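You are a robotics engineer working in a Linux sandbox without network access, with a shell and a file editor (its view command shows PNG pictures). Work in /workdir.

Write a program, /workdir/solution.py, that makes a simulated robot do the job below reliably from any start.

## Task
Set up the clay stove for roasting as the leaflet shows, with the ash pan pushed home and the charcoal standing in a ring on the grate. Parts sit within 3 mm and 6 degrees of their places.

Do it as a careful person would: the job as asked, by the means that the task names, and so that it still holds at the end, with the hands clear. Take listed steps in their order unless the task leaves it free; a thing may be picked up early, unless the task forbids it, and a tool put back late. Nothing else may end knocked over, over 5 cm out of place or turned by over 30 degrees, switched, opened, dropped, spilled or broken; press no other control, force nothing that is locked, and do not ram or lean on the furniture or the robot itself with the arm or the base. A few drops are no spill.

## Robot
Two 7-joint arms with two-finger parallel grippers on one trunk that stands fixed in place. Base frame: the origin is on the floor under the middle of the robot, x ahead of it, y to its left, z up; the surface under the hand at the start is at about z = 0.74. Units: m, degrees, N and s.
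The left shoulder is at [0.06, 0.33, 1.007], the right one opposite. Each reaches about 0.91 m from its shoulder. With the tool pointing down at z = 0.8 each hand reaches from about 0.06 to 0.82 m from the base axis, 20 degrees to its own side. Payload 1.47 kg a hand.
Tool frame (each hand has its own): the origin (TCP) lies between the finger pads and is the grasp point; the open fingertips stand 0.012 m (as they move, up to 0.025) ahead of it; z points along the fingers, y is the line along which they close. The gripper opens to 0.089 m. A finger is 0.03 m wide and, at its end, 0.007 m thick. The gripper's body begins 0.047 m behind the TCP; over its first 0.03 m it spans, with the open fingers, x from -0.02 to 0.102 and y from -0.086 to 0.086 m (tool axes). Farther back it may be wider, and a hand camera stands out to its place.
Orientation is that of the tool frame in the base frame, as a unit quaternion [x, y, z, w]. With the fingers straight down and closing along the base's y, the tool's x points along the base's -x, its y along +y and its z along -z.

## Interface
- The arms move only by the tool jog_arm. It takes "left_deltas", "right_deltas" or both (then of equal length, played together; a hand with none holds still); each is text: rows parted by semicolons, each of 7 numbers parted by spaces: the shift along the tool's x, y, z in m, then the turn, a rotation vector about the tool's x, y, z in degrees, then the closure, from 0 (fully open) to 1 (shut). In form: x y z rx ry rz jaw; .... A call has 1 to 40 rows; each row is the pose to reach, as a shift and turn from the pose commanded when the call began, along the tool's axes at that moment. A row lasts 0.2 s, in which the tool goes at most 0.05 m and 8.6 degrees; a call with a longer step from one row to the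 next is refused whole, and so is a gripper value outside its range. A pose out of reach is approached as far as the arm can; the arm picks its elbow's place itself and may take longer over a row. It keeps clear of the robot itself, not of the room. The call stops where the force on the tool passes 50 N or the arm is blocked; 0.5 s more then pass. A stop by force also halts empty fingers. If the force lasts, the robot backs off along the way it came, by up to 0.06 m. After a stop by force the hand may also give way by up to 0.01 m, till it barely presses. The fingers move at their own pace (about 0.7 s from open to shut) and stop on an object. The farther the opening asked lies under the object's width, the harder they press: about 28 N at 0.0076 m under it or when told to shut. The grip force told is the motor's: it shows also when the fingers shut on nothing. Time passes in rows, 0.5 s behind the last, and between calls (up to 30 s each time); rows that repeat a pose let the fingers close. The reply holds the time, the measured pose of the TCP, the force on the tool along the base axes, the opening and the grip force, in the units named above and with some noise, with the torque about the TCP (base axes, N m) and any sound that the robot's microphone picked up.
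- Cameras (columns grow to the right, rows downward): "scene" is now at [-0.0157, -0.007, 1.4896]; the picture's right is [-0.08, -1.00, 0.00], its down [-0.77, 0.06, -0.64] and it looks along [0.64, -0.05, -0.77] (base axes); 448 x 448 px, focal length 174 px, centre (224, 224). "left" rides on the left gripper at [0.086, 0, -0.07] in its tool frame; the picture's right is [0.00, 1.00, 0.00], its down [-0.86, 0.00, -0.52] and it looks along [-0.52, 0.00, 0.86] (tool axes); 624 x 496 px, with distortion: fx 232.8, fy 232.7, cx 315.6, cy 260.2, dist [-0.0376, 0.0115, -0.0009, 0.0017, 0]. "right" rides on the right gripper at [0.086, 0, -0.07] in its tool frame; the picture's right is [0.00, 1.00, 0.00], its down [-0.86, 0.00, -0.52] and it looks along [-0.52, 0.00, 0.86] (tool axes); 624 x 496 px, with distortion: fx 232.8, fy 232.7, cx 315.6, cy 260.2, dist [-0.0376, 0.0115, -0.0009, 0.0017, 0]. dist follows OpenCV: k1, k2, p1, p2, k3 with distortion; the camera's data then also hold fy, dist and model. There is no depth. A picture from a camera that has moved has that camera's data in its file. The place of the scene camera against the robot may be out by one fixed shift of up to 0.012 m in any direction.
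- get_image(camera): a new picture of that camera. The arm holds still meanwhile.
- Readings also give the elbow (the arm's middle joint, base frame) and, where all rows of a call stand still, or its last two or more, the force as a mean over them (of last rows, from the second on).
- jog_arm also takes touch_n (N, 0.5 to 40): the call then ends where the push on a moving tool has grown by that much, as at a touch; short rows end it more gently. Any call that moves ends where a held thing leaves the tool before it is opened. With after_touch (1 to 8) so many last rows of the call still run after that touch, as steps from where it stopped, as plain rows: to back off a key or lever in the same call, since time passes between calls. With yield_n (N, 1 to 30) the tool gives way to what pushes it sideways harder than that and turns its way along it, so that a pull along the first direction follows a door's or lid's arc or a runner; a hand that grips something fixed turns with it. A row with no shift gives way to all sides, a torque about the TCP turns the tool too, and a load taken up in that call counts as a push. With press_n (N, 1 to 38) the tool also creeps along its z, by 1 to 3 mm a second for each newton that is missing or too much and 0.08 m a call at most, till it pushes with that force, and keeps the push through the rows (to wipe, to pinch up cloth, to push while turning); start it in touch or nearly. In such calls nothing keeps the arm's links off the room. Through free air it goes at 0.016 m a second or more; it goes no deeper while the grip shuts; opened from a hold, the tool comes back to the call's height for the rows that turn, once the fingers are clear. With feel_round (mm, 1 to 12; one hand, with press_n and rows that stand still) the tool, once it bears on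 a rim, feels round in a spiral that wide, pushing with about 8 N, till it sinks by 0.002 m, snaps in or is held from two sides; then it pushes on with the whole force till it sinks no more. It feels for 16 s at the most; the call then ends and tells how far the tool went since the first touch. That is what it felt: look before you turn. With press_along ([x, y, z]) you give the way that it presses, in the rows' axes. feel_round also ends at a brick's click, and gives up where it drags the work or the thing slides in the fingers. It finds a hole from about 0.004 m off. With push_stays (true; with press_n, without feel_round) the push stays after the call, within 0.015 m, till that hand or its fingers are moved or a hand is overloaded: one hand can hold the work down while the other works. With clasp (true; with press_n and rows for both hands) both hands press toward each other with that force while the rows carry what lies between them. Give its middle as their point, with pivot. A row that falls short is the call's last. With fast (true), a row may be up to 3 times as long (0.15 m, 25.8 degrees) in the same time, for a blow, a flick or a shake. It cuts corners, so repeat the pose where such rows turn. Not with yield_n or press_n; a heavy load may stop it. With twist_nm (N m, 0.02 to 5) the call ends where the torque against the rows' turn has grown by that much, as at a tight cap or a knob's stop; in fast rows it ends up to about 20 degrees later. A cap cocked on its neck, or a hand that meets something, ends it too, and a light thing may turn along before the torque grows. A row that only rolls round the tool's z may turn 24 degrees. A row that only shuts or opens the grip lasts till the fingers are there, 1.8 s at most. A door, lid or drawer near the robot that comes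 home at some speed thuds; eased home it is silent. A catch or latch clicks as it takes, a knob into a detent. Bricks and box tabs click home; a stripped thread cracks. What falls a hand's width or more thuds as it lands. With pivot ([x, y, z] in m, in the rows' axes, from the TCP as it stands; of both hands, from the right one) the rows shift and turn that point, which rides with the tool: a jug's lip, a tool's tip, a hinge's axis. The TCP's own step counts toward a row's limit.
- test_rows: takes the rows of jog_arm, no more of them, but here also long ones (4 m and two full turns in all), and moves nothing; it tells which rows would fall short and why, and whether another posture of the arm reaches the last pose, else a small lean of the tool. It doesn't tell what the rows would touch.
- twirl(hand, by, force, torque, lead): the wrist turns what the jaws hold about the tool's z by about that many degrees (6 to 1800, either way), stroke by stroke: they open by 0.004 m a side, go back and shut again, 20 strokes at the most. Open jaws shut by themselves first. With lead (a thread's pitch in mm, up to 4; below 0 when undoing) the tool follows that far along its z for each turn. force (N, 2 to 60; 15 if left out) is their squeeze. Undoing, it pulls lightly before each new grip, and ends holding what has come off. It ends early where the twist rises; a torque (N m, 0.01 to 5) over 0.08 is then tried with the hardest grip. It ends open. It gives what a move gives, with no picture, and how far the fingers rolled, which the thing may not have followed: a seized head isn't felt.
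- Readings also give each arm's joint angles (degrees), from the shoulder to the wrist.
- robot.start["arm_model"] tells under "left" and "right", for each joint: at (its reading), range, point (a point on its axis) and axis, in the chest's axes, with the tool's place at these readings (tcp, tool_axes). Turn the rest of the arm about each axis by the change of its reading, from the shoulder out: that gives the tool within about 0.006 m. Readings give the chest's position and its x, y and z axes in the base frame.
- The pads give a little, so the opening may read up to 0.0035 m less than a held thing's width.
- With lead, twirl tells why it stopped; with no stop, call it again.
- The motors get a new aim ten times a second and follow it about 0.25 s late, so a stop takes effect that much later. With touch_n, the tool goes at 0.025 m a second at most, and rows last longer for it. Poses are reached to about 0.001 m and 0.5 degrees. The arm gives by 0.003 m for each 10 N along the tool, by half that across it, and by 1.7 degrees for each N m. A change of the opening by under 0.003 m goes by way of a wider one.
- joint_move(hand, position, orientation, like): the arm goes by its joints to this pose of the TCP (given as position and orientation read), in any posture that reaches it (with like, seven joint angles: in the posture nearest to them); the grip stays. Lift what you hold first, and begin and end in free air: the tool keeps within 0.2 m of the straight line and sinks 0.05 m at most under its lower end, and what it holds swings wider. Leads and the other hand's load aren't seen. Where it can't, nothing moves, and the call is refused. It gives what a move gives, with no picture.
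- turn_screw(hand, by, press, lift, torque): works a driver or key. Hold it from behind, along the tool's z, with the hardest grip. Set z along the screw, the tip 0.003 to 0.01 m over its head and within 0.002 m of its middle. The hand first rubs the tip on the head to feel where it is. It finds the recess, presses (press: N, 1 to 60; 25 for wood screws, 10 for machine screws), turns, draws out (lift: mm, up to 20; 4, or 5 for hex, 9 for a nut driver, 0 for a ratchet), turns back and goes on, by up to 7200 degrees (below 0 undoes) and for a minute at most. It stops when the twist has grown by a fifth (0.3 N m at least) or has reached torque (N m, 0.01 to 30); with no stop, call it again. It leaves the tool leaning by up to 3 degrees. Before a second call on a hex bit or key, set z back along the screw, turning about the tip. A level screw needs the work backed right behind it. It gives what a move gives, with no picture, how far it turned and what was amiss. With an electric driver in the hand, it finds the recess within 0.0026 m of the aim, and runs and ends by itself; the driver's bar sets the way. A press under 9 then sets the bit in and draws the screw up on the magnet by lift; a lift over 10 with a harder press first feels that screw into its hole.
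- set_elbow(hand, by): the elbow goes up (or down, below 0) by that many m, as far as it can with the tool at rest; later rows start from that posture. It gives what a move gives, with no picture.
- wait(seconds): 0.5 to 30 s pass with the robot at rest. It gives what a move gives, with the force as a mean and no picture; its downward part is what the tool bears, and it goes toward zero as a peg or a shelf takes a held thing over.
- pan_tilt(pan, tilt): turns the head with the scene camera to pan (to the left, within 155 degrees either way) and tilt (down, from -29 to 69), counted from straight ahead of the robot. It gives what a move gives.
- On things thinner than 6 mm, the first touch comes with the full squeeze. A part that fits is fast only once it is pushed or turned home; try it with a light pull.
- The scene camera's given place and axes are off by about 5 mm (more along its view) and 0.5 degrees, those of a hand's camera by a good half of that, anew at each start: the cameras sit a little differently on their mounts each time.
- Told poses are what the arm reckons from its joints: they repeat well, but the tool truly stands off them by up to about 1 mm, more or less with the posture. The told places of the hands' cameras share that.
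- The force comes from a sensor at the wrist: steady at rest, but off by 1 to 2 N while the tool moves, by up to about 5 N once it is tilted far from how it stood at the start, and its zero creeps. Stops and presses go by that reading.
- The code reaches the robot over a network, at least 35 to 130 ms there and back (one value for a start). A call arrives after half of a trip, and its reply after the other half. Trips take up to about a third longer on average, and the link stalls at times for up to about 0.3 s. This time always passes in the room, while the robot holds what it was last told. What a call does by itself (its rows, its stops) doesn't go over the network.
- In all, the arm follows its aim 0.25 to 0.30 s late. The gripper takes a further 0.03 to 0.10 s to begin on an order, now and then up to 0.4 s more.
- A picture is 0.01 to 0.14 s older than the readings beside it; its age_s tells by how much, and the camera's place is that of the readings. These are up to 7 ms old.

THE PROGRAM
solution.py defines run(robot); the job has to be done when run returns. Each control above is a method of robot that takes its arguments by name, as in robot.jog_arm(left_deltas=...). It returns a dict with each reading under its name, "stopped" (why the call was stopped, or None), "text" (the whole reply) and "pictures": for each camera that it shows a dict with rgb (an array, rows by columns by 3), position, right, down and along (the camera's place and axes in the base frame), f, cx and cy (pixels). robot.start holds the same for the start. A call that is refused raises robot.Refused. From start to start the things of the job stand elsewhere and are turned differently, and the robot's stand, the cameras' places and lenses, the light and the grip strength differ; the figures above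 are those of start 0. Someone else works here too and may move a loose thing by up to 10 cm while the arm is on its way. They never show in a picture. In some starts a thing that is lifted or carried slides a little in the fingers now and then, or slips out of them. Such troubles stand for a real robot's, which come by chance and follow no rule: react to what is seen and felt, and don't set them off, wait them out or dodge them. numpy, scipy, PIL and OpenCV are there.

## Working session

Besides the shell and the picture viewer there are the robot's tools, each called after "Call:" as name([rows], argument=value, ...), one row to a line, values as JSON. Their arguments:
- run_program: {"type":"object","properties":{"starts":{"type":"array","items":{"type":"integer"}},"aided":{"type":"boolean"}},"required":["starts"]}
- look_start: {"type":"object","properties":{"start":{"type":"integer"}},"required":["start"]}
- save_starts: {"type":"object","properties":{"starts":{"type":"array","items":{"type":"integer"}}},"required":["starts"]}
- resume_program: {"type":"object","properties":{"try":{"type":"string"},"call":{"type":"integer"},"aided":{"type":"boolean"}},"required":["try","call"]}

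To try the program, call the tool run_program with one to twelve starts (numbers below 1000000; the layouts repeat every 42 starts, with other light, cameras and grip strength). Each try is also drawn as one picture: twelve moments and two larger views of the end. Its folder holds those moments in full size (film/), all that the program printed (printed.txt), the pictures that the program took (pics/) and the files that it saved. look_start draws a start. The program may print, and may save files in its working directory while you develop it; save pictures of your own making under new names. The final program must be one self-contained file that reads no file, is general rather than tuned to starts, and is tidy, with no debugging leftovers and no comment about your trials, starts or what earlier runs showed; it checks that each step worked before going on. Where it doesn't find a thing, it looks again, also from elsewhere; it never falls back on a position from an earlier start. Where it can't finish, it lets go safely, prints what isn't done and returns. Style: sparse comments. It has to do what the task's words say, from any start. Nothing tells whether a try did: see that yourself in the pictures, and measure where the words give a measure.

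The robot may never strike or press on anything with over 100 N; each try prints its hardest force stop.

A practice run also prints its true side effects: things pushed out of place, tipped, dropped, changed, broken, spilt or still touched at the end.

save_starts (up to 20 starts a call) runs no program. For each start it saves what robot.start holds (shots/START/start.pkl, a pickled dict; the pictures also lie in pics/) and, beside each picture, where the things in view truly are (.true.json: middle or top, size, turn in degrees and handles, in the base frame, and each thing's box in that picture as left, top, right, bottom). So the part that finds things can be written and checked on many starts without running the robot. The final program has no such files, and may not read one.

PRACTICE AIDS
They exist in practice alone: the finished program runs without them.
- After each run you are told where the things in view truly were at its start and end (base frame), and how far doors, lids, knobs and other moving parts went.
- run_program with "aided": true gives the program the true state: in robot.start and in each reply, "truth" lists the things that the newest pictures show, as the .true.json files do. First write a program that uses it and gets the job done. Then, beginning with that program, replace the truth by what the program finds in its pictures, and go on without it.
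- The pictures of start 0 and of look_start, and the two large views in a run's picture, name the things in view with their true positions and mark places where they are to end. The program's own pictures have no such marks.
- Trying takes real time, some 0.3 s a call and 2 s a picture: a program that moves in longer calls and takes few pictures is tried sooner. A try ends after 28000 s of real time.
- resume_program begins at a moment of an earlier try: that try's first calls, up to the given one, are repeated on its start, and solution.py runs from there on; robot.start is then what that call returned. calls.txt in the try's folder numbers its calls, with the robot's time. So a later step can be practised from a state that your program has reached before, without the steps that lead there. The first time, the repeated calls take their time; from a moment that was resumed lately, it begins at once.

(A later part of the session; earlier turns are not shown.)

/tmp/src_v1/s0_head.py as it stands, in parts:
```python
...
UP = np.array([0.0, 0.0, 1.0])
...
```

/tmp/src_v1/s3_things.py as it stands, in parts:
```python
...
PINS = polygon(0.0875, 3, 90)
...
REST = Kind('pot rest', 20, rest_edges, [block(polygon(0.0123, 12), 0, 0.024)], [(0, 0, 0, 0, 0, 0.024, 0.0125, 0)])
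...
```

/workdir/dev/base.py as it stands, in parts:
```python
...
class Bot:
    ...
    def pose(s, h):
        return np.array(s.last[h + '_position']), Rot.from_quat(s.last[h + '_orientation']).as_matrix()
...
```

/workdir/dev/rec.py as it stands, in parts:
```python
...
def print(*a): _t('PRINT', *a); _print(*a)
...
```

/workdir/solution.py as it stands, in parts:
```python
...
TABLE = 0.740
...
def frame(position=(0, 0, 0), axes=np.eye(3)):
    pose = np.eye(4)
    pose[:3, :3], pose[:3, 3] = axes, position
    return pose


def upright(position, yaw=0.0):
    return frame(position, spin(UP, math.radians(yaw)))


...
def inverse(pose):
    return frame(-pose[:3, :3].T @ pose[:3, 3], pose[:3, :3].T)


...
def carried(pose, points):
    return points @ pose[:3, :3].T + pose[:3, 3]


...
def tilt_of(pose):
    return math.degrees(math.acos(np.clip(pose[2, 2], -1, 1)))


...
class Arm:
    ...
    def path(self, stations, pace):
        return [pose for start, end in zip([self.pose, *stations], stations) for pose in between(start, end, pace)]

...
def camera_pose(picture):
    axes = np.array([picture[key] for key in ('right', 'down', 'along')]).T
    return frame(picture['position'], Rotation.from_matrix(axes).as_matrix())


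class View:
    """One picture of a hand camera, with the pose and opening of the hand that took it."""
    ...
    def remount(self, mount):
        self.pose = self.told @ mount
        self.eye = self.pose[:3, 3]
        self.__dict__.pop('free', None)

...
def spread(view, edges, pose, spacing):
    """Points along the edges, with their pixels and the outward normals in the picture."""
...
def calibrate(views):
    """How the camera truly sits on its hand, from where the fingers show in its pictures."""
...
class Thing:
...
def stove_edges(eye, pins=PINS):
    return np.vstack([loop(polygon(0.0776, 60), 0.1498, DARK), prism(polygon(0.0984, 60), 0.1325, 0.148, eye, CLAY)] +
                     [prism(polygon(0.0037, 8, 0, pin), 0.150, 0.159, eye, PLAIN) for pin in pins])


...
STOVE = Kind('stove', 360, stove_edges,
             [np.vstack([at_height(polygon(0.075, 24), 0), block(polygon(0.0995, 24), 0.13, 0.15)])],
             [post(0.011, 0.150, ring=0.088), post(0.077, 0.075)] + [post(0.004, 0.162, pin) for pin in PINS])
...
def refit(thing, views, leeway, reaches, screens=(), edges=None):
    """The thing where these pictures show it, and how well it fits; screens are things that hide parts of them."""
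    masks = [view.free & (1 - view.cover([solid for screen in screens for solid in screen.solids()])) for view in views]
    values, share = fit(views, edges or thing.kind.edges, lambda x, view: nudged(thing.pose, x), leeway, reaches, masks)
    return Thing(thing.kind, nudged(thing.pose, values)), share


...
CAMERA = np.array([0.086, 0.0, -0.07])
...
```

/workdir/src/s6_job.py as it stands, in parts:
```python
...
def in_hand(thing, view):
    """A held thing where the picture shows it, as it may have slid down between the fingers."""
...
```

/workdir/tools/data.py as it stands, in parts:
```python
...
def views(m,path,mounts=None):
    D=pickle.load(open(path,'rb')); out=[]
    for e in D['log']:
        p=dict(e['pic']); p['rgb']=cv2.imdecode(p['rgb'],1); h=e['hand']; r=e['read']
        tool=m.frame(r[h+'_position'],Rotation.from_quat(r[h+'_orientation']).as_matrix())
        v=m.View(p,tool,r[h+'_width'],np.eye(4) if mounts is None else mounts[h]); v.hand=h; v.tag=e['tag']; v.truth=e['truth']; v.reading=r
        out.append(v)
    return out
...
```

```bash
cd /workdir; cat > /tmp/rep.py <<'E'
import sys,json,cv2,numpy as np
sys.path.insert(0,'/workdir')
from solution import *
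import solution as S
d='/workdir/runs/038_start1034/pics/'
def load(n,width):
    c=json.load(open(d+n+'.json')); c['rgb']=cv2.imread(d+n+'.png')[...,::-1].copy()
    told=camera_pose(c)
    seat=frame(CAMERA,np.array([[0,1,0],[-0.856,0,-0.517],[-0.517,0,0.856]]).T)
    return View(c,told@inverse(seat),width,np.eye(4))
vs=[load(n,0.0887) for n in ('013_right','016_right','018_right','020_right')]
mount,sh=calibrate(vs); print('mount',mount[:3,3]*1000,sh)
out=[]
for n,w in (('276_right',0.0887),('289_right',0.022),('296_right',0.0887),('309_right',0.022),('336_right',.0887),('349_right',0.022),('356_right',.0887),('369_right',0.022),('409_right',0.022)):
    v=load(n,w); v.remount(mount)
    st=Thing(STOVE,upright((0.450,-0.084,TABLE),-12))
    t,share=refit(st,[v],(0.003,0.003,0,0,0,0.02),(8,4,2),[],lambda eye: stove_edges(eye))
    t2,share2=refit(st,[v],(0.003,0.003,0.003,0,0,0.02),(8,4,2),[],lambda eye: stove_edges(eye))
    print(n,np.round(t.place*1000,1),round(t.yaw,1),round(share,2),'| free z',np.round(t2.place*1000,1),round(share2,2), v.eye.round(3))
    if w<0.05:
        im=cv2.resize(v.rgb[...,::-1],None,fx=2,fy=2,interpolation=cv2.INTER_CUBIC)
        pts,px,nr,cu=spread(v,stove_edges(carried(inverse(t.pose),v.eye)),t.pose,4)
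        for p in px: cv2.circle(im,tuple(int(round(q)) for q in (p+.5)*2-.5),1,(0,255,0),-1)
        out.append(im[:700,300:1248])
cv2.imwrite('/workdir/v/rep.png',np.hstack(out[1:4:2]))
E
python /tmp/rep.py
```

```text
mount [ 0.65534563 -0.35587852 -2.232562  ] 0.9652113380872354
276_right [449.9 -83.2 740. ] -12.2 1.0 | free z [449.9 -83.2 739.7] 1.0 [ 0.45  -0.081  1.126]
289_right [449.9 -83.5 740. ] -12.4 0.95 | free z [449.8 -83.2 739.4] 0.96 [ 0.548 -0.061  1.033]
296_right [449.7 -83.  740. ] -12.2 0.95 | free z [449.7 -83.  740. ] 0.95 [ 0.45  -0.082  1.126]
309_right [449.6 -82.9 740. ] -12.6 0.92 | free z [449.5 -83.  740.3] 0.92 [ 0.4   -0.029  1.033]
336_right [450.  -82.4 740. ] -12.1 0.94 | free z [449.9 -82.5 739.8] 0.94 [ 0.449 -0.085  1.126]
349_right [449.7 -82.  740. ] -12.3 0.95 | free z [449.7 -82.2 739.7] 0.96 [ 0.522 -0.066  1.034]
356_right [450.1 -82.7 740. ] -12.1 0.88 | free z [450.1 -82.8 739.7] 0.89 [ 0.449 -0.084  1.127]
369_right [449.2 -82.5 740. ] -11.9 0.9 | free z [449.1 -82.6 740.2] 0.9 [ 0.44  -0.157  1.034]
409_right [449.6 -82.4 740. ] -12.0 0.83 | free z [449.5 -82.4 740.3] 0.82 [ 0.392 -0.193  1.034]
```

```bash
cd /workdir; sed -n 1499,1582p solution.py; sed -n 165,334p solution.py
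```

```text
def in_hand(thing, view):
    """A held thing where the picture shows it, as it may have slid down between the fingers."""
    best, most = thing, 0.35
    for slide in (0, 0.005, 0.01, 0.015):
        guess = Thing(thing.kind, shifted(thing.pose, -slide * UP))
        fitted, share = refit(guess, [view], (0.0003, 0.0003, 0.003, 0, 0, 0.03 if thing.kind is GRATE else 0), (8, 4, 2))
        if share > most:
            best, most = fitted, share + (0.15 if thing.kind is REST else 0.05)
    return best


class Job:
    def __init__(self, robot):
        self.robot = robot
        self.arms = [Arm(robot, name) for name in ('left', 'right')]
        self.world = World(self.arms)
        self.tried, self.misfits, self.rejections = set(), {}, Counter()
        self.stove_seen_by = None
        self.setbacks = 0

    def park(self, arm):
        pose = lookout(arm, *PARKING)
        if not np.allclose(arm.pose, pose):
            arm.rise()
            arm.travel(pose)

    def use(self, arm):
        for other in self.arms:
            if other is not arm:
                self.park(other)
        arm.rise()

    def overlook(self, arm, place):
        """A picture from straight above a place."""
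        self.use(arm)
        arm.grip(FULL_WIDTH)
        poses = [tool_pose((*place[:2], TRAVEL + 0.1), yaw, -25) @ frame(-CAMERA) for yaw in range(0, 360, 15)]
        arm.travel(min(poses, key=lambda pose: strain(arm, pose) - pose[:3, 1] @ arm.pose[:3, 1]))
        return arm.look()

    def survey(self):
        """Finds everything anew, looking from further places while something is missing."""
        world = self.world
        views = {arm: [] if arm.seats else [arm.look(self.robot.start['pictures'][arm.name])] for arm in self.arms}
        for count, lookouts in enumerate(ROUNDS):
            for arm in self.arms:
                self.use(arm)
                arm.grip(FULL_WIDTH)
                for place in lookouts:
                    arm.travel(lookout(arm, *place))
                    views[arm].append(arm.look())
                if not arm.calibrated:
                    arm.mount, arm.calibrated = calibrate(views[arm])[0], True
                    for view in views[arm]:
                        view.remount(arm.mount)
            if count < min(self.setbacks // 2, len(ROUNDS) - 1):
                continue
            survey = Survey([view for arm in self.arms for view in views[arm]])
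            if not self.find_stove(survey):
                continue
            survey.hide(world.stove)
            leaflet = survey.leaflet()
            if leaflet:
                survey.hide(leaflet)
            world.fixtures = survey.furniture() + ([leaflet] if leaflet else [])
            if self.find_parts(survey, 0.7 - 0.08 * count) and leaflet:
                return
        if world.stove is None:
            raise Trouble('the stove was not found')

    def find_stove(self, survey):
        world = self.world
        stove = survey.stove(world.stove.yaw if world.stove else 0, world.bare_pins())
        if stove is None:
            return False
        if world.stove:
            world.stove = stove
            return True
        for arm in sorted(self.arms, key=lambda arm: apart(arm.shoulder, stove.place)):
            view = self.overlook(arm, stove.place)
            world.stove, self.stove_seen_by = facing_door(refit(stove, [view], SNUG, (4, 2))[0], view), arm
            if world.stove:
                return True
        return False

    UPPER, FORE, REACH, WRIST, OFFSET = 0.2977, 0.3512, 0.6485, 0.2468, 0.076

    def __init__(self, robot, name):
        self.robot, self.name = robot, name
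        self.side = 1 if name == 'left' else -1
        self.shoulder = np.add(robot.start['chest position'], robot.start['arm_model'][name]['point'][0])
        self.note(robot.start)
        self.pose, self.opening, self.tare = self.measured, FULL_WIDTH, self.load
        self.mount, self.calibrated, self.seats = np.eye(4), False, []

    def note(self, reply):
        axes = Rotation.from_quat(reply[f'{self.name}_orientation']).as_matrix()
        self.measured = frame(reply[f'{self.name}_position'], axes)
        self.width, self.joints = reply[f'{self.name}_width'], np.array(reply[f'{self.name}_joint angles'])
        self.load, self.torque = -reply[f'{self.name}_wrist_force'][2], reply[f'{self.name}_moment'][2]
        return reply['stopped']

    def posture(self, pose, reach=REACH):
        """Roughly the elbow-up posture that takes the tool to pose, or None if it is out of reach."""
        x, z = pose[:3, 0], pose[:3, 2]
        flange = pose[:3, 3] - self.WRIST * z - self.shoulder
        out = unit(flange - (flange @ z) * z)
        wrist = flange - self.OFFSET * out
        stretch = math.sqrt(wrist @ wrist)
        roll = math.degrees(math.atan2(cross(out, x) @ z, out @ x))
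        if not 0.19 < stretch < reach or abs(roll) > 172:
            return None
        bend = math.acos((stretch ** 2 - self.UPPER ** 2 - self.FORE ** 2) / (2 * self.UPPER * self.FORE))
        rise = math.atan2(self.FORE * math.sin(bend), self.UPPER + self.FORE * math.cos(bend))
        lean = math.acos(wrist[2] / stretch) - rise - 0.177
        nod = math.acos(wrist @ z / stretch) - (bend - rise + 0.222)
        joints = np.r_[-self.side * bearing(wrist), np.degrees([lean, 0, bend + 0.4, 0, nod]), -self.side * roll]
        return Posture(joints, wrist + self.shoulder, z * math.cos(nod) + out * math.sin(nod), stretch)

    def way_up(self, pose, hover, reach=0.644):
        """Stations from hover straight over pose to travelling height, drawn in where the reach demands."""
        inward = -heading(bearing(pose[:3, 3] - self.shoulder))
        climb = max(hover, TRAVEL - pose[2, 3])
        stations, back = [], 0.0
        for rise in np.linspace(hover, climb, 1 + math.ceil((climb - hover) / 0.06)):
            while not self.posture(shifted(pose, inward * back + UP * rise), 0.63 if stations else reach):
                back += 0.006
                if back > 0.12 or not stations:
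                    return None
            stations.append(shifted(pose, inward * back + UP * rise))
        return stations

    def travel(self, pose):
        posture = self.posture(pose)
        if posture is None:
            raise Trouble(f'the {self.name} hand cannot reach there')
        if not self.by_joints(pose, posture):
            self.slide(*self.detour(pose, posture))
            self.by_joints(pose, posture)

    def by_joints(self, pose, posture):
        try:
            reply = self.robot.joint_move(hand=self.name, position=pose[:3, 3].tolist(), like=posture.joints.tolist(),
                                          orientation=Rotation.from_matrix(pose[:3, :3]).as_quat().tolist())
        except self.robot.Refused:
            return False
        self.arrive(pose, self.note(reply))
        return True

    def detour(self, pose, posture):
        """Stations to pose at an easy reach, turning the way round that the wrist's roll allows."""
        change = posture.joints - self.joints
        needed = self.side * (change[6] - change[0])
        turn = math.radians(needed + wrap(bearing(pose[:3, 1]) - bearing(self.pose[:3, 1]) - needed))
        unturned, stations = frame(pose[:3, 3], spin(UP, -turn) @ pose[:3, :3]), []
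        for share in np.arange(1, 6) / 6:
            station = nudged(blend(self.pose, unturned, share), np.r_[0, 0, 0, share * turn * UP])
            flange = station[:3, 3] - self.WRIST * station[:3, 2] - self.shoulder
            out = math.hypot(*flange[:2])
            stations.append(shifted(station, (np.clip(out, 0.42, 0.6) - out) * heading(bearing(flange))))
        return stations + [pose]

    def arrive(self, pose, stopped):
        if stopped or np.linalg.norm(self.measured[:3, 3] - pose[:3, 3]) > 0.012:
            self.pose = self.measured
            raise Trouble(f'a thing slipped out of the {self.name} hand' if stopped and 'left the tool' in stopped else
                          f'the {self.name} arm stopped short')
        self.pose = pose

    def jog(self, poses, **options):
        """Plays poses as rows from the commanded one and tells why it stopped, if it did."""
        rows = []
        for pose in poses:
            step = inverse(self.pose) @ pose
            turn = Rotation.from_matrix(step[:3, :3]).as_rotvec(degrees=True)
            rows.append(' '.join(f'{value:.5f}' for value in (*step[:3, 3], *turn, 1 - self.opening / FULL_WIDTH)))
        try:
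            return self.note(self.robot.jog_arm(**{f'{self.name}_deltas': '; '.join(rows)}, **options))
        except self.robot.Refused as refusal:
            raise Trouble(f'a move of the {self.name} arm was refused') from refusal

    def path(self, stations, pace):
        return [pose for start, end in zip([self.pose, *stations], stations) for pose in between(start, end, pace)]

    def slide(self, *stations):
        self.follow(self.path(stations, 0.035))

    def follow(self, poses):
        for first in range(0, len(poses), 40):
            rows = poses[first:first + 40]
            self.arrive(rows[-1], self.jog(rows))

    def probe(self, force, *stations):
        """A slow move through the stations that ends at a touch; tells whether there was one."""
        stopped = self.jog(self.path(stations, 0.01), touch_n=force)
        if not stopped or "row's line" not in stopped:
            self.arrive(stations[-1], stopped)
            return False
        poses = [self.pose] + self.path(stations, 0.0003)
        self.pose = min(poses, key=lambda pose: np.linalg.norm(pose[:3, 3] - self.measured[:3, 3]))
        return True

    def feel_home(self):
        """Presses down and feels round until what the hand holds sinks into place."""
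        self.jog([self.pose] * 3, press_n=8, feel_round=3, press_along=(-self.pose[2, :3]).tolist())
        self.pose = self.measured

    def rise(self, straight=HOVER):
        if self.pose[2, 3] < TRAVEL - 0.003:
            ways = (self.way_up(self.pose, hover, self.REACH) for hover in (straight, 0.002))
            self.slide(*next(filter(None, ways), [shifted(self.pose, 0.1 * UP)]))

    def swing(self, pose):
        """On the way to pose, turns a long thing out in front, where it cannot meet the other shoulder."""
        if abs(self.posture(pose).joints[6] - self.joints[6]) > 60:
            for end in (self.pose, pose):
                across = -self.side * bearing(end[:3, 3] - self.WRIST * end[:3, 2] - self.shoulder)
                if across > 45:
                    self.travel(upright(self.shoulder, self.side * (across - 35)) @ shifted(end, -self.shoulder))

    def descend(self, pose, hover, free, long_load=False):
        """Down to hover over pose: briskly while the tool is above the height free, then feeling its way."""
        stations = self.way_up(pose, hover, self.REACH)
        if not stations:
            raise Trouble(f'the {self.name} hand cannot reach there')
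        if long_load:
            self.swing(stations[-1])
        self.travel(stations[-1])
        brisk = [station for station in stations[-2::-1] if station[2, 3] > free]
        wary = stations[-2::-1][len(brisk):]
        if brisk:
            self.slide(*brisk)
        if wary and self.probe(5, *wary):
            raise Trouble('something is in the way')
        self.tare = self.load

    def heft(self):
        """The weight that a short lift takes up."""
        self.slide(shifted(self.pose, 0.006 * UP))
        return self.load - self.tare

    def grip(self, opening):
        if opening != self.opening:
            self.opening = opening
            self.jog([self.pose])

    def look(self, picture=None):
        picture = picture or self.robot.get_image(camera=self.name)['pictures'][self.name]
        told = camera_pose(picture)
        self.seats.append(inverse(self.measured) @ told)
        seat = np.median(self.seats, 0)
        seat = frame(seat[:3, 3], Rotation.from_matrix(seat[:3, :3]).as_matrix())
        return View(picture, told @ inverse(seat), self.width, self.mount)
```

```bash
cd /workdir; grep -n "def bare_pins" -A6 solution.py; grep -n "^PINS\|^SEATS" -A3 solution.py; grep -n "def sitting" -A5 solution.py;  grep -n "^class Thing" -A60 solution.py; sed -n 255,275p runs/038_start1034/calls.txt; ls runs/038_start1034/film
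```

```text
1209:    def bare_pins(self):
1210-        return [seat.pose[:2, 3] for seat in self.vacant() if seat.kind is REST]
1211-
1212-    def in_door(self, thing):
1213-        return thing.kind is PAN and apart(carried(thing.pose, PAN_NOSE), self.stove.place) < 0.08
1214-
1215-    def seat_under(self, thing):
596:PINS = polygon(0.0875, 3, 90)
597-HEXAGON = polygon(0.0178, 6, 30)
598-BORE = loop(polygon(0.0039, 12), 0.0547, DARK)
599-HANDLE = rectangle(-0.0087, 0.0087, -0.0885, -0.0637)
--
987:SEATS = ([Seat(PAN, upright((0, -0.049, 0.014))), Seat(GRATE, upright((0, 0, 0.075)))] +
988-         [Seat(BRIQUETTE, upright(0.041 * heading(angle) + 0.088 * UP, angle)) for angle in range(0, 360, 60)] +
989-         [Seat(REST, upright((*pin, 0.150))) for pin in PINS] + [Seat(GRILL, upright((0, 0, 0.174)))])
990-PAN_NOSE = np.array([0, 0.089, 0])
1190:    def sitting(self, seat):
1191-        return Thing(seat.kind, self.stove.pose @ seat.pose)
1192-
1193-    def things(self, *without):
1194-        things = [self.stove, *self.fixtures, *self.loose, *(self.sitting(seat) for seat in SEATS if seat in self.seated)]
1195-        return [thing for thing in things if thing not in without]
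552:class Thing:
553-    kind: Kind
554-    pose: np.ndarray
555-
556-    @property
557-    def place(self):
558-        return self.pose[:3, 3]
559-
560-    @property
561-    def yaw(self):
562-        return yaw_of(self.pose)
563-
564-    @property
565-    def lying(self):
566-        return tilt_of(self.pose) > 50
567-
568-    def solids(self):
569-        return [carried(self.pose, solid) for solid in self.kind.solids]
570-
571-    def middle(self):
572-        return self.solids()[0].mean(0)
573-
574-    def top(self):
575-        return np.vstack(self.solids())[:, 2].max()
576-
577-    def bulks(self):
578-        rows = np.array(self.kind.bulks, float)
579-        a, b = carried(self.pose, rows[:, :3]), carried(self.pose, rows[:, 3:6])
580-        tops = np.full(len(rows), self.top()) if self.lying else b[:, 2]
581-        return np.c_[a[:, :2], b[:, :2], rows[:, 6:], tops]
582-
583-
584-def block(outline, z0, z1):
585-    return np.vstack([at_height(outline, z0), at_height(outline, z1)])
586-
587-
588-def post(radius, top, centre=(0, 0), ring=0.0):
589-    return (*centre, top, *centre, top, radius, ring)
590-
591-
592-def bar(start, end, radius, top):
593-    return (*start, top, *end, top, radius, 0)
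594-
595-
596-PINS = polygon(0.0875, 3, 90)
597-HEXAGON = polygon(0.0178, 6, 30)
598-BORE = loop(polygon(0.0039, 12), 0.0547, DARK)
599-HANDLE = rectangle(-0.0087, 0.0087, -0.0885, -0.0637)
600-PAN_BODY = rectangle(-0.028, 0.028, -0.031, 0.089)
601-PAN_MOUTH = loop(rectangle(-0.0251, 0.0251, -0.0281, 0.0862), 0.0254, DARK)
602-GRATE_HOLES = np.vstack([loop(polygon(0.0033, 8, 0, hole), 0.0128, DARK)
603-                         for hole in np.vstack([polygon(0.024, 6), polygon(0.0468, 12)])])
604-GRILL_RING = np.vstack([loop(polygon(0.0981, 48), 0.0026, EITHER), loop(polygon(0.079, 48), 0.002, EITHER)])
605-GRILL_BARS = np.arange(-4, 5) * 0.017
606-GRILL_TAB = block(rectangle(-0.016, 0.016, -0.004, 0.004), 0, 0.028)
607-TRAY_OUTLINE = rectangle(-0.128, 0.128, -0.168, 0.168)
608-BOARD = np.array([[-0.208, -0.075, 0.002], [0.208, -0.075, 0.002], [0.208, 0.075, 0.265], [-0.208, 0.075, 0.265]])
609-
610-
611-def stove_edges(eye, pins=PINS):
612-    return np.vstack([loop(polygon(0.0776, 60), 0.1498, DARK), prism(polygon(0.0984, 60), 0.1325, 0.148, eye, CLAY)] +
255 541.2 s jog_arm
256 542.7 s joint_move
257 542.8 s get_image
258 544.4 s jog_arm
259 548.7 s joint_move
260 549.7 s jog_arm
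261 556.5 s jog_arm
262 556.5 s get_image
263 559.2 s jog_arm
264 560.4 s jog_arm
265 563.2 s jog_arm
266 566.9 s joint_move
267 567.7 s jog_arm
268 569.5 s jog_arm
269 569.6 s get_image
270 571.0 s jog_arm
271 574.8 s joint_move
272 583.8 s jog_arm
273 586.8 s jog_arm
274 587.8 s jog_arm
275 590.6 s jog_arm
00_0s.png
01_28s.png
02_82s.png
03_119s.png
04_153s.png
05_200s.png
06_266s.png
07_332s.png
08_413s.png
09_509s.png
10_669s.png
11_795s.png
```

```bash
cd /workdir; cat >> /tmp/rep.py <<'E'
print('----')
for n,seated in (('309_right',[2]),('369_right',[2,0]),('409_right',[2,0])):
  for w in (0.021,0.0225):
    v=load(n,w); v.remount(mount)
    st=Thing(STOVE,upright((0.4497,-0.083,TABLE),-12.2))
    pinsw=[carried(st.pose,np.r_[p,0.15]) for p in PINS]
    if w==0.021: print(n,'tool',v.tool[:3,3].round(4),[p.round(3) for p in pinsw])
    for dz in (0.01,0.014,0.018):
        held=Thing(REST,upright(v.tool[:3,3]-dz*UP))
        th=in_hand(held,v)
        pins=[p for i,p in enumerate(PINS) if i not in seated]
        scr=[th]+[Thing(REST,st.pose@upright((*PINS[i],0.15))) for i in seated]
        t,share=refit(st,[v],(0.003,0.003,0,0,0,0.02),(8,4,2),scr,lambda eye: stove_edges(eye,pins))
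        print('  ',w,dz,(th.place-held.place).round(4),np.round(t.place*1000,1),round(t.yaw,1),round(share,2))
E
python /tmp/rep.py | sed -n '/----/,$p'
```

```text
----
309_right tool [ 0.3667 -0.1098  0.9614] [array([0.468, 0.003, 0.89 ]), array([ 0.366, -0.11 ,  0.89 ]), array([ 0.515, -0.142,  0.89 ])]
   0.021 0.01 [ 0.0001 -0.     -0.0219] [449.6 -82.9 740. ] -12.6 1.0
   0.021 0.014 [ 0.0001  0.     -0.0179] [449.6 -82.9 740. ] -12.6 1.0
   0.021 0.018 [ 0.0001  0.     -0.0139] [449.6 -82.9 740. ] -12.6 1.0
   0.0225 0.01 [ 0.0001 -0.     -0.0219] [449.6 -82.9 740. ] -12.6 1.0
   0.0225 0.014 [ 0.0001 -0.     -0.0179] [449.6 -82.9 740. ] -12.6 1.0
   0.0225 0.018 [ 0.0001  0.     -0.0139] [449.6 -82.9 740. ] -12.6 1.0
369_right tool [ 0.3664 -0.1093  0.9623] [array([0.468, 0.003, 0.89 ]), array([ 0.366, -0.11 ,  0.89 ]), array([ 0.515, -0.142,  0.89 ])]
   0.021 0.01 [ 0.0001 -0.0001 -0.0217] [449.2 -82.5 740. ] -12.0 1.0
   0.021 0.014 [ 0.     -0.     -0.0177] [449.2 -82.5 740. ] -12.0 1.0
   0.021 0.018 [ 0.     -0.0001 -0.0137] [449.2 -82.5 740. ] -12.0 1.0
   0.0225 0.01 [ 0.0001 -0.0001 -0.0217] [449.2 -82.5 740. ] -12.0 1.0
   0.0225 0.014 [ 0.     -0.0001 -0.0177] [449.2 -82.5 740. ] -12.0 1.0
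   0.0225 0.018 [ 0.     -0.0001 -0.0137] [449.2 -82.5 740. ] -12.0 1.0
409_right tool [ 0.3663 -0.1092  0.962 ] [array([0.468, 0.003, 0.89 ]), array([ 0.366, -0.11 ,  0.89 ]), array([ 0.515, -0.142,  0.89 ])]
   0.021 0.01 [ 0.0001 -0.0001 -0.0222] [449.6 -82.4 740. ] -12.1 1.0
   0.021 0.014 [ 0.0001 -0.0001 -0.0182] [449.6 -82.4 740. ] -12.1 1.0
   0.021 0.018 [ 0.     -0.     -0.0143] [449.6 -82.4 740. ] -12.1 1.0
   0.0225 0.01 [ 0.0001 -0.0001 -0.0222] [449.6 -82.4 740. ] -12.1 1.0
   0.0225 0.014 [ 0.0001 -0.0001 -0.0182] [449.6 -82.4 740. ] -12.1 1.0
   0.0225 0.018 [ 0.0001 -0.     -0.0143] [449.6 -82.4 740. ] -12.1 1.0
```

```bash
cd /workdir; cp /tmp/final_v2.py solution.py; cat >> solution.py <<'E'


import pickle
_refit = refit
_count = [0]


def refit(thing, views, leeway, reaches, screens=(), edges=None):
    out = _refit(thing, views, leeway, reaches, screens, edges)
    if thing.kind is STOVE and len(views) == 1 and reaches == (8, 4, 2):
        v = views[0]
        _count[0] += 1
        print('see', _count[0], np.round(thing.place * 1000, 1), round(thing.yaw, 1), '->', np.round(out[0].place * 1000, 1), round(out[0].yaw, 1), round(out[1], 2), v.eye.round(3))
        if out[1] < 0.7:
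            pickle.dump(dict(rgb=v.rgb, told=v.told, pose=v.pose, tool=v.tool, width=v.width, free=v.free, stove=thing.pose, leeway=leeway,
                             screens=[(s.kind.name, s.pose) for s in screens]), open(f'see{_count[0]}.pkl', 'wb'))
    return out
E
```

```text
(no output)
```

Call:
run_program(starts=[1034])

```text
start 1034: the program ran to its end; ended at 604 s after 301 calls; force stops 0; side effects: none; picture: runs/039_start1034/film.png
truly, at the start (base frame, m): clay stove middle [0.446, -0.093, 0.821], turned -86.0 degrees; ash pan middle [0.845, 0.034, 0.753], turned 95.0 degrees; clay grate middle [0.679, 0.279, 0.762], turned 24.0 degrees; charcoal briquette middle [0.609, -0.016, 0.767], turned -144.0 degrees; charcoal briquette middle [0.662, 0.126, 0.772], turned 47.0 degrees; charcoal briquette middle [0.404, 0.209, 0.767], turned 44.0 degrees; charcoal briquette middle [0.578, 0.41, 0.767], turned 100.0 degrees; charcoal briquette middle [0.524, 0.12, 0.772], turned -128.0 degrees; charcoal briquette middle [0.795, -0.128, 0.767], turned -57.0 degrees; pot rest middle [0.614, -0.187, 0.752], turned 48.0 degrees; pot rest middle [0.678, -0.219, 0.752], turned 102.0 degrees; pot rest middle [0.637, -0.283, 0.752], turned 15.0 degrees; round grill middle [0.547, -0.493, 0.759], turned -135.0 degrees; charcoal tray middle [0.622, 0.225, 0.747], turned -90.0 degrees
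truly, at the end (base frame, m): clay stove middle [0.449, -0.085, 0.821], turned -11.0 degrees; ash pan middle [0.44, -0.134, 0.767], turned -11.0 degrees; clay grate middle [0.449, -0.085, 0.832], turned 108.0 degrees; charcoal briquette middle [0.488, -0.093, 0.854], turned 169.0 degrees; charcoal briquette middle [0.476, -0.054, 0.854], turned 109.0 degrees; charcoal briquette middle [0.422, -0.116, 0.854], turned -11.0 degrees; charcoal briquette middle [0.463, -0.124, 0.854], turned -132.0 degrees; charcoal briquette middle [0.436, -0.046, 0.854], turned -11.0 degrees; charcoal briquette middle [0.408, -0.076, 0.854], turned 109.0 degrees; pot rest middle [0.515, -0.143, 0.902], turned -163.0 degrees; pot rest middle [0.466, 0.001, 0.902], turned 156.0 degrees; pot rest middle [0.366, -0.113, 0.902], turned 43.0 degrees; round grill middle [0.449, -0.086, 0.928], turned -13.0 degrees
see 1 [446.7 -92.4 740. ] -86.0 -> [446.4 -91.9 740. ] -86.1 0.75 [ 0.541 -0.174  1.017]
see 2 [449.9 -84.  740. ] -12.0 -> [449.3 -83.  740. ] -11.9 0.97 [ 0.433 -0.162  1.127]
see 3 [449.3 -83.  740. ] -11.9 -> [449.5 -84.6 740. ] -12.3 1.0 [ 0.448 -0.082  1.126]
see 4 [449.5 -84.6 740. ] -12.3 -> [450.1 -84.6 740. ] -12.4 0.99 [ 0.525 -0.129  1.029]
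see 5 [450.1 -84.6 740. ] -12.4 -> [450.1 -84.8 740. ] -12.2 1.0 [ 0.452 -0.085  1.126]
see 6 [450.1 -84.8 740. ] -12.2 -> [449.2 -83.6 740. ] -11.9 0.98 [ 0.555 -0.153  1.051]
see 7 [449.2 -83.6 740. ] -11.9 -> [449.4 -83.2 740. ] -12.0 1.0 [ 0.45  -0.084  1.127]
see 8 [449.4 -83.2 740. ] -12.0 -> [449.9 -83.7 740. ] -12.0 0.94 [0.456 0.041 1.051]
see 9 [449.9 -83.7 740. ] -12.0 -> [449.7 -83.9 740. ] -12.0 1.0 [ 0.451 -0.083  1.128]
see 10 [449.7 -83.9 740. ] -12.0 -> [449.5 -84.9 740. ] -12.1 0.97 [ 0.339 -0.144  1.05 ]
see 11 [449.5 -84.9 740. ] -12.1 -> [450.1 -84.8 740. ] -12.3 1.0 [ 0.45  -0.088  1.126]
see 12 [450.1 -84.8 740. ] -12.3 -> [449.9 -84.7 740. ] -12.1 0.99 [ 0.544 -0.113  1.049]
see 13 [449.9 -84.7 740. ] -12.1 -> [450.  -84.4 740. ] -12.2 1.0 [ 0.452 -0.085  1.126]
see 14 [450.  -84.4 740. ] -12.2 -> [450.2 -84.5 740. ] -12.3 1.0 [ 0.546 -0.095  1.049]
see 15 [450.2 -84.5 740. ] -12.3 -> [450.3 -84.6 740. ] -12.3 1.0 [ 0.452 -0.085  1.126]
see 16 [450.3 -84.6 740. ] -12.3 -> [449.9 -83.2 740. ] -11.7 0.9 [0.43  0.01  1.051]
see 17 [449.9 -83.2 740. ] -11.7 -> [449.6 -83.9 740. ] -12.0 1.0 [ 0.451 -0.083  1.127]
see 18 [449.6 -83.9 740. ] -12.0 -> [449.6 -83.5 740. ] -12.0 0.97 [ 0.575 -0.077  1.034]
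see 19 [449.6 -83.5 740. ] -12.0 -> [449.3 -83.2 740. ] -11.8 0.97 [ 0.45  -0.084  1.128]
see 20 [449.3 -83.2 740. ] -11.8 -> [449.6 -84.2 740. ] -12.4 0.54 [ 0.522 -0.067  1.035]
see 21 [449.6 -84.2 740. ] -12.4 -> [449.4 -83.3 740. ] -12.1 1.0 [ 0.45  -0.085  1.128]
see 22 [449.4 -83.3 740. ] -12.1 -> [450.4 -83.1 740. ] -12.5 0.7 [ 0.392 -0.194  1.035]
see 23 [450.4 -83.1 740. ] -12.5 -> [449.1 -83.8 740. ] -12.5 1.0 [ 0.45  -0.083  1.128]
see 24 [449.1 -83.8 740. ] -12.5 -> [449.3 -83.9 740. ] -12.5 1.0 [ 0.449 -0.084  1.127]
see 25 [449.3 -83.9 740. ] -12.5 -> [448.1 -84.7 740. ] -12.5 0.7 [ 0.535 -0.103  1.059]
see 26 [448.1 -84.7 740. ] -12.5 -> [448.9 -83.8 740. ] -12.5 0.97 [ 0.449 -0.085  1.128]
The stove is set up.
```

```bash
cd /workdir; cp /tmp/final_v2.py solution.py; ls runs/039_start1034; cat > /tmp/rep2.py <<'E'
import sys,json,cv2,numpy as np,pickle,glob
sys.path.insert(0,'/workdir')
from solution import *
np.set_printoptions(suppress=True,precision=4,linewidth=150)
out=[]
for f in sorted(glob.glob('/workdir/runs/039_start1034/see*.pkl')):
    D=pickle.load(open(f,'rb'))
    c=dict(rgb=D['rgb'],position=D['told'][:3,3],right=D['told'][:3,0],down=D['told'][:3,1],along=D['told'][:3,2])
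    j=[json.load(open(g)) for g in sorted(glob.glob('/workdir/runs/039_start1034/pics/*.json')) if 'true' not in g]
    b=min(j,key=lambda q:np.linalg.norm(np.array(q['position'])-c['position']))
    print(f,b, D['screens'],sep='\n')
    for k in ('f','fy','cx','cy','dist'): c[k]=b[k]
    v=View(c,D['tool'],D['width'],inverse(D['told'])@D['pose'])
    print('mount',(inverse(D['told'])@D['pose']),'seat',inverse(D['tool'])@D['told'],sep='\n')
    st=Thing(STOVE,D['stove'])
    t,share=refit(st,[v],(0.003,0.003,0,0,0,0.02),(8,4,2),[],lambda eye: stove_edges(eye))
    t2,share2=refit(st,[v],(0.003,0.003,0.003,0.02,0.02,0.02),(8,4,2,2),[],lambda eye: stove_edges(eye))
    print(t.place,share,t2.place,tilt_of(t2.pose),share2)
    im=cv2.resize(v.rgb[...,::-1],None,fx=2,fy=2,interpolation=cv2.INTER_CUBIC)
    pts,px,nr,cu=spread(v,stove_edges(carried(inverse(t.pose),v.eye)),t.pose,4)
    for p in px: cv2.circle(im,tuple(int(round(q)) for q in (p+.5)*2-.5),1,(0,255,0),-1)
    out.append(im)
cv2.imwrite('/workdir/v/rep.png',out[0])
E
python /tmp/rep2.py
```

```text
calls.txt
film
film.png
pics
printed.txt
see20.pkl
see22.pkl
see25.pkl
solution.py
/workdir/runs/039_start1034/see20.pkl
{'position': [0.521, -0.0655, 1.0315], 'right': [-0.7854, -0.6191, -0.0], 'down': [-0.5299, 0.6721, 0.5173], 'along': [-0.3202, 0.4062, -0.8559], 'f': 232.8, 'cx': 315.6, 'cy': 260.2, 'fy': 232.7, 'dist': [-0.0376, 0.0115, -0.0009, 0.0017, 0], 'model': 'radial', 'age_s': 0.031}
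[('pot rest', array([[ 0.6666, -0.7454,  0.0001,  0.4678],
       [ 0.7454,  0.6666, -0.0004,  0.0023],
       [ 0.0002,  0.0004,  1.    ,  0.9307],
       [ 0.    ,  0.    ,  0.    ,  1.    ]])), ('pot rest', array([[ 0.979 ,  0.2037,  0.    ,  0.5146],
       [-0.2037,  0.979 ,  0.    , -0.1415],
       [ 0.    ,  0.    ,  1.    ,  0.89  ],
       [ 0.    ,  0.    ,  0.    ,  1.    ]]))]
mount
[[ 1.      0.0026 -0.0008  0.0006]
 [-0.0026  1.      0.0002  0.0001]
 [ 0.0008 -0.0002  1.     -0.0035]
 [ 0.      0.      0.      1.    ]]
seat
[[ 0.001  -0.856  -0.5169  0.0861]
 [ 1.      0.0008  0.0006  0.0001]
 [-0.0001 -0.5169  0.856  -0.0691]
 [ 0.      0.      0.      1.    ]]
[ 0.4496 -0.0842  0.74  ] 0.5344371638774643 [ 0.45   -0.0833  0.7413] 0.04666076533740113 0.9511427961873311
/workdir/runs/039_start1034/see22.pkl
{'position': [0.3924, -0.1924, 1.0319], 'right': [-0.9509, -0.3095, -0.0036], 'down': [-0.2664, 0.8127, 0.5182], 'along': [-0.1575, 0.4937, -0.8552], 'f': 232.8, 'cx': 315.6, 'cy': 260.2, 'fy': 232.7, 'dist': [-0.0376, 0.0115, -0.0009, 0.0017, 0], 'model': 'radial', 'age_s': 0.022}
[('pot rest', array([[ 0.8832, -0.469 , -0.0026,  0.3662],
       [ 0.469 ,  0.8832, -0.0024, -0.1102],
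       [ 0.0034,  0.0009,  1.    ,  0.9308],
       [ 0.    ,  0.    ,  0.    ,  1.    ]])), ('pot rest', array([[ 0.9778,  0.2095,  0.    ,  0.5143],
       [-0.2095,  0.9778,  0.    , -0.142 ],
       [ 0.    ,  0.    ,  1.    ,  0.89  ],
       [ 0.    ,  0.    ,  0.    ,  1.    ]])), ('pot rest', array([[ 0.9778,  0.2095,  0.    ,  0.4677],
       [-0.2095,  0.9778,  0.    ,  0.0022],
       [ 0.    ,  0.    ,  1.    ,  0.89  ],
       [ 0.    ,  0.    ,  0.    ,  1.    ]]))]
mount
[[ 1.      0.0026 -0.0008  0.0006]
 [-0.0026  1.      0.0002  0.0001]
 [ 0.0008 -0.0002  1.     -0.0035]
 [ 0.      0.      0.      1.    ]]
seat
[[ 0.001  -0.856  -0.5169  0.0861]
 [ 1.      0.0011  0.0002  0.0001]
 [ 0.0004 -0.5169  0.856  -0.0691]
 [ 0.      0.      0.      1.    ]]
[ 0.4504 -0.0831  0.74  ] 0.5756313028056622 [ 0.4499 -0.0829  0.7415] 0.22296046096350866 0.8169512189422672
/workdir/runs/039_start1034/see25.pkl
{'position': [0.5336, -0.1024, 1.0557], 'right': [-0.2163, -0.9763, 0.0008], 'down': [-0.8354, 0.1855, 0.5175], 'along': [-0.5054, 0.1112, -0.8557], 'f': 232.8, 'cx': 315.6, 'cy': 260.2, 'fy': 232.7, 'dist': [-0.0376, 0.0115, -0.0009, 0.0017, 0], 'model': 'radial', 'age_s': 0.045}
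[('grill', array([[-0.9761, -0.2172,  0.0009,  0.4493],
       [ 0.2172, -0.9761,  0.001 , -0.0836],
       [ 0.0007,  0.0012,  1.    ,  0.9547],
       [ 0.    ,  0.    ,  0.    ,  1.    ]])), ('pot rest', array([[ 0.9764,  0.2159,  0.    ,  0.5138],
       [-0.2159,  0.9764,  0.    , -0.143 ],
       [ 0.    ,  0.    ,  1.    ,  0.89  ],
       [ 0.    ,  0.    ,  0.    ,  1.    ]])), ('pot rest', array([[ 0.9764,  0.2159,  0.    ,  0.4682],
       [-0.2159,  0.9764,  0.    ,  0.0015],
       [ 0.    ,  0.    ,  1.    ,  0.89  ],
       [ 0.    ,  0.    ,  0.    ,  1.    ]])), ('pot rest', array([[ 0.9764,  0.2159,  0.    ,  0.3659],
       [-0.2159,  0.9764,  0.    , -0.1103],
       [ 0.    ,  0.    ,  1.    ,  0.89  ],
       [ 0.    ,  0.    ,  0.    ,  1.    ]]))]
mount
[[ 1.      0.0026 -0.0008  0.0006]
 [-0.0026  1.      0.0002  0.0001]
 [ 0.0008 -0.0002  1.     -0.0035]
 [ 0.      0.      0.      1.    ]]
seat
[[ 0.0009 -0.856  -0.5169  0.0861]
 [ 1.      0.001   0.0002  0.0001]
 [ 0.0003 -0.5169  0.856  -0.0691]
 [ 0.      0.      0.      1.    ]]
[ 0.4485 -0.0846  0.74  ] 0.38300735272664116 [ 0.4495 -0.0844  0.7413] 0.3089087773289546 0.47064282321195877
```

```bash
cd /workdir; cat dev/rec.py; cat tools/final.py | head -60; ls runs | sed 's/_start.*//' | sort | uniq -c | tr '\n' ' '; ls runs/037_start59 runs/033_start* 2>/dev/null | head -30; du -sh runs
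```

```text
# ---- development recorder
import sys, pickle, time, traceback
_L = dict(views=[], fits=[], moves=[]); _T = []; _S = dict(t=0.0, truth=None)
def _who(n=2):
    f = sys._getframe(n)
    while f.f_code.co_name.startswith(('<', '_')) or f.f_code.co_name in ('refit', 'best_fit', 'overlook', 'arrive', 'jog', 'follow', 'by_joints'): f = f.f_back
    return f.f_code.co_name
def _t(*a): _T.append(f"{_S['t']:6.1f} " + ' '.join(str(x) for x in a))
def _p(P): return f"({P[0,3]:.4f},{P[1,3]:.4f},{P[2,3]:.4f},{yaw_of(P):.1f})"
class _Robot:
    def __init__(s, r): s.r = r; s.start = r.start; s.Refused = r.Refused; s.n = 0
    def __getattr__(s, k):
        def f(**kw):
            s.n += 1
            try: r = getattr(s.r, k)(**kw)
            except s.Refused as e:
                _t('   REFUSED', k, str(e)[:200]); raise
            _S['t'] = r.get('time_s', _S['t'])
            if k == 'get_image': _S['truth'] = r.get('truth'); _S['pic'] = r['pictures'][kw['camera']]
            else:
                h = kw.get('hand') or ('left' if 'left_deltas' in kw else 'right')
                heard = [l for l in r['text'].split('\n') if 'heard' in l]
                _t(f'   #{s.n}', _who(), h[0], np.round(r[h + '_position'], 4).tolist(), 'w', r[h + '_width'], 'F', r[h + '_wrist_force'], 'M', r[h + '_moment'], 'j7', r[h + '_joint angles'][6],
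                   ('TOUCH' if "row's line" in r['stopped'] else r['stopped'][:120]) if r['stopped'] else '', *heard)
            return r
        return f
_look = Arm.look
def _look2(self, picture=None):
    v = _look(self, picture); p = dict(picture or _S['pic']); p['rgb'] = cv2.imencode('.png', p['rgb'])[1]
    v.index = len(_L['views']); _L['views'].append(dict(pic=p, hand=self.name, tool=v.tool, width=v.width, tag=_who(), truth=_S['truth']))
    _t('   view', v.index, self.name[0], _who()); return v
Arm.look = _look2
_refit, _fit = refit, fit
def refit(thing, views, *a, **k):
    r = _refit(thing, views, *a, **k); w = _who()
    if w not in ('settle', 'likeness', 'in_hand'):
        _L['fits'].append(dict(who=w, kind=thing.kind.name, before=thing.pose, after=r[0].pose, share=r[1], views=[v.index for v in views]))
        d = inverse(thing.pose) @ r[0].pose
        _t('   fit', w, thing.kind.name, _p(r[0].pose), f'{r[1]:.2f}', 'd', np.round(d[:3, 3] * 1000, 1).tolist(), f'{yaw_of(d):.1f}')
    return r
def fit(views, *a, **k):
    r = _fit(views, *a, **k); w = sys._getframe(1).f_code.co_name
    if w in ('calibrate',):
        _t('   fit', w, np.round(r[0][:3] * 1000, 1).tolist(), np.round(np.degrees(r[0][3:]), 1).tolist(), f'{r[1]:.2f}')
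    return r
_in_hand = in_hand
def in_hand(thing, view):
    r = _in_hand(thing, view); d = inverse(thing.pose) @ r.pose
    _t('   fit in_hand', np.round((r.place - thing.place) * 1000, 1).tolist(), f'{yaw_of(d):.1f}')
    _L['fits'].append(dict(who='held', kind=thing.kind.name, before=thing.pose, after=r.pose, share=1, views=[view.index])); return r
_next = World.next_move
def _next2(self):
    t = time.process_time(); snap = [(th.kind.name, th.pose) for th in [self.stove, *self.fixtures, *self.loose]]; mv = _next(self)
    _L['moves'].append(dict(world=snap, seated=[SEATS.index(x) for x in self.seated]))
    if mv: _t('MOVE', mv.thing.kind.name, 'LYING' * mv.thing.lying, mv.arm.name, _p(mv.thing.pose), '->', _p(mv.goal), 'seat', SEATS.index(mv.seat) if mv.seat else None, 'pitch', round(180 - tilt_of(mv.thing.pose @ mv.grip.pose)), 'w', mv.grip.width, f'cost {mv.cost:.1f} {time.process_time() - t:.1f}s')
    else: _t('NO MOVE')
    return mv
World.next_move = _next2
_parts = Job.find_parts
def _parts2(self, survey, least):
    r = _parts(self, survey, least); _t('SURVEY', r, *[th.kind.name[:4] + 'L' * th.lying + 'I' * (tilt_of(th.pose) > 130) + f'({th.place[0]:.3f},{th.place[1]:.3f},{th.yaw:.0f})' for th in [self.world.stove, *self.world.fixtures, *self.world.loose]]); return r
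Job.find_parts = _parts2
_print, _run, _init = print, run, Job.__init__
def print(*a): _t('PRINT', *a); _print(*a)
def _init2(self, robot): _init(self, robot); _S['job'] = self
Job.__init__ = _init2
def run(robot):
    _S['truth'] = robot.start.get('truth')
    try: _run(_Robot(robot))
    except Exception:
        _t(traceback.format_exc()); _print(traceback.format_exc()[-600:])
    finally:
        _L['mounts'] = {a.name: a.mount for a in _S['job'].arms}
        open('trace.txt', 'w').write('\n'.join(_T) + '\n'); pickle.dump(_L, open('log.pkl', 'wb'))
import sys,glob,pickle,numpy as np
sys.path.insert(0,'/workdir/tools')
from data import *
m=module()
K={'ash pan':m.PAN,'clay grate':m.GRATE,'charcoal briquette':m.BRIQUETTE,'pot rest':m.REST,'round grill':m.GRILL}
for r in sorted(sum((glob.glob(f'/workdir/runs/{p}*/log.pkl') for p in sys.argv[1:]),[])):
    L=pickle.load(open(r,'rb')); E={}
    for v in L['views'][::-1]:
        T=v['truth'] or []; S=[t for t in T if t['name']=='clay stove']
        if not S: continue
        S=tpose(m,S[0])
        for t in T:
            if t['name'] not in K or 'foot_top_z' not in t: continue
            P=m.inverse(S)@tpose(m,t); k=K[t['name']]
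            s=min((s for s in m.SEATS if s.kind is k),key=lambda s:m.apart(s.pose[:3,3],P[:3,3])); d=P[:3,3]-s.pose[:3,3]
            if np.linalg.norm(d)<.015: E.setdefault(m.SEATS.index(s),(d*1000,0 if k is m.REST else m.wrap(m.yaw_of(P)-m.yaw_of(s.pose),k.period),t.get('tilt')))
    def f(idx): return max((np.linalg.norm(E[i][0]) for i in idx if i in E),default=-1)
    print(r.split('/')[-2],len(E),'pan',np.round(E[0][0],1) if 0 in E else None,'grate %.1f briq %.1f rest %.1f grill %.1f'%(f([1]),f(range(2,8)),f(range(8,11)),f([11])),'yaw',max((abs(round(e[1])) for e in E.values()),default=0),'tilt',max((e[2] or 0 for e in E.values()),default=0))
      1 002       1 005       1 006       1 007      12 008       1 009      12 010       1 011       1 012       4 013       1 014      12 015       1 016       1 017       1 018      12 019       1 020      12 021      12 022       1 023       1 024       6 025       6 026      10 027       6 028       1 029       1 030       4 031       2 032       1 033      12 034      12 035       1 036       6 037      12 038       1 039 runs/033_start79:
calls.txt
film
film.png
pics
printed.txt
solution.py

runs/037_start59:
calls.txt
film
film.png
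log.pkl
pics
printed.txt
solution.py
trace.txt
9.0G	runs
```

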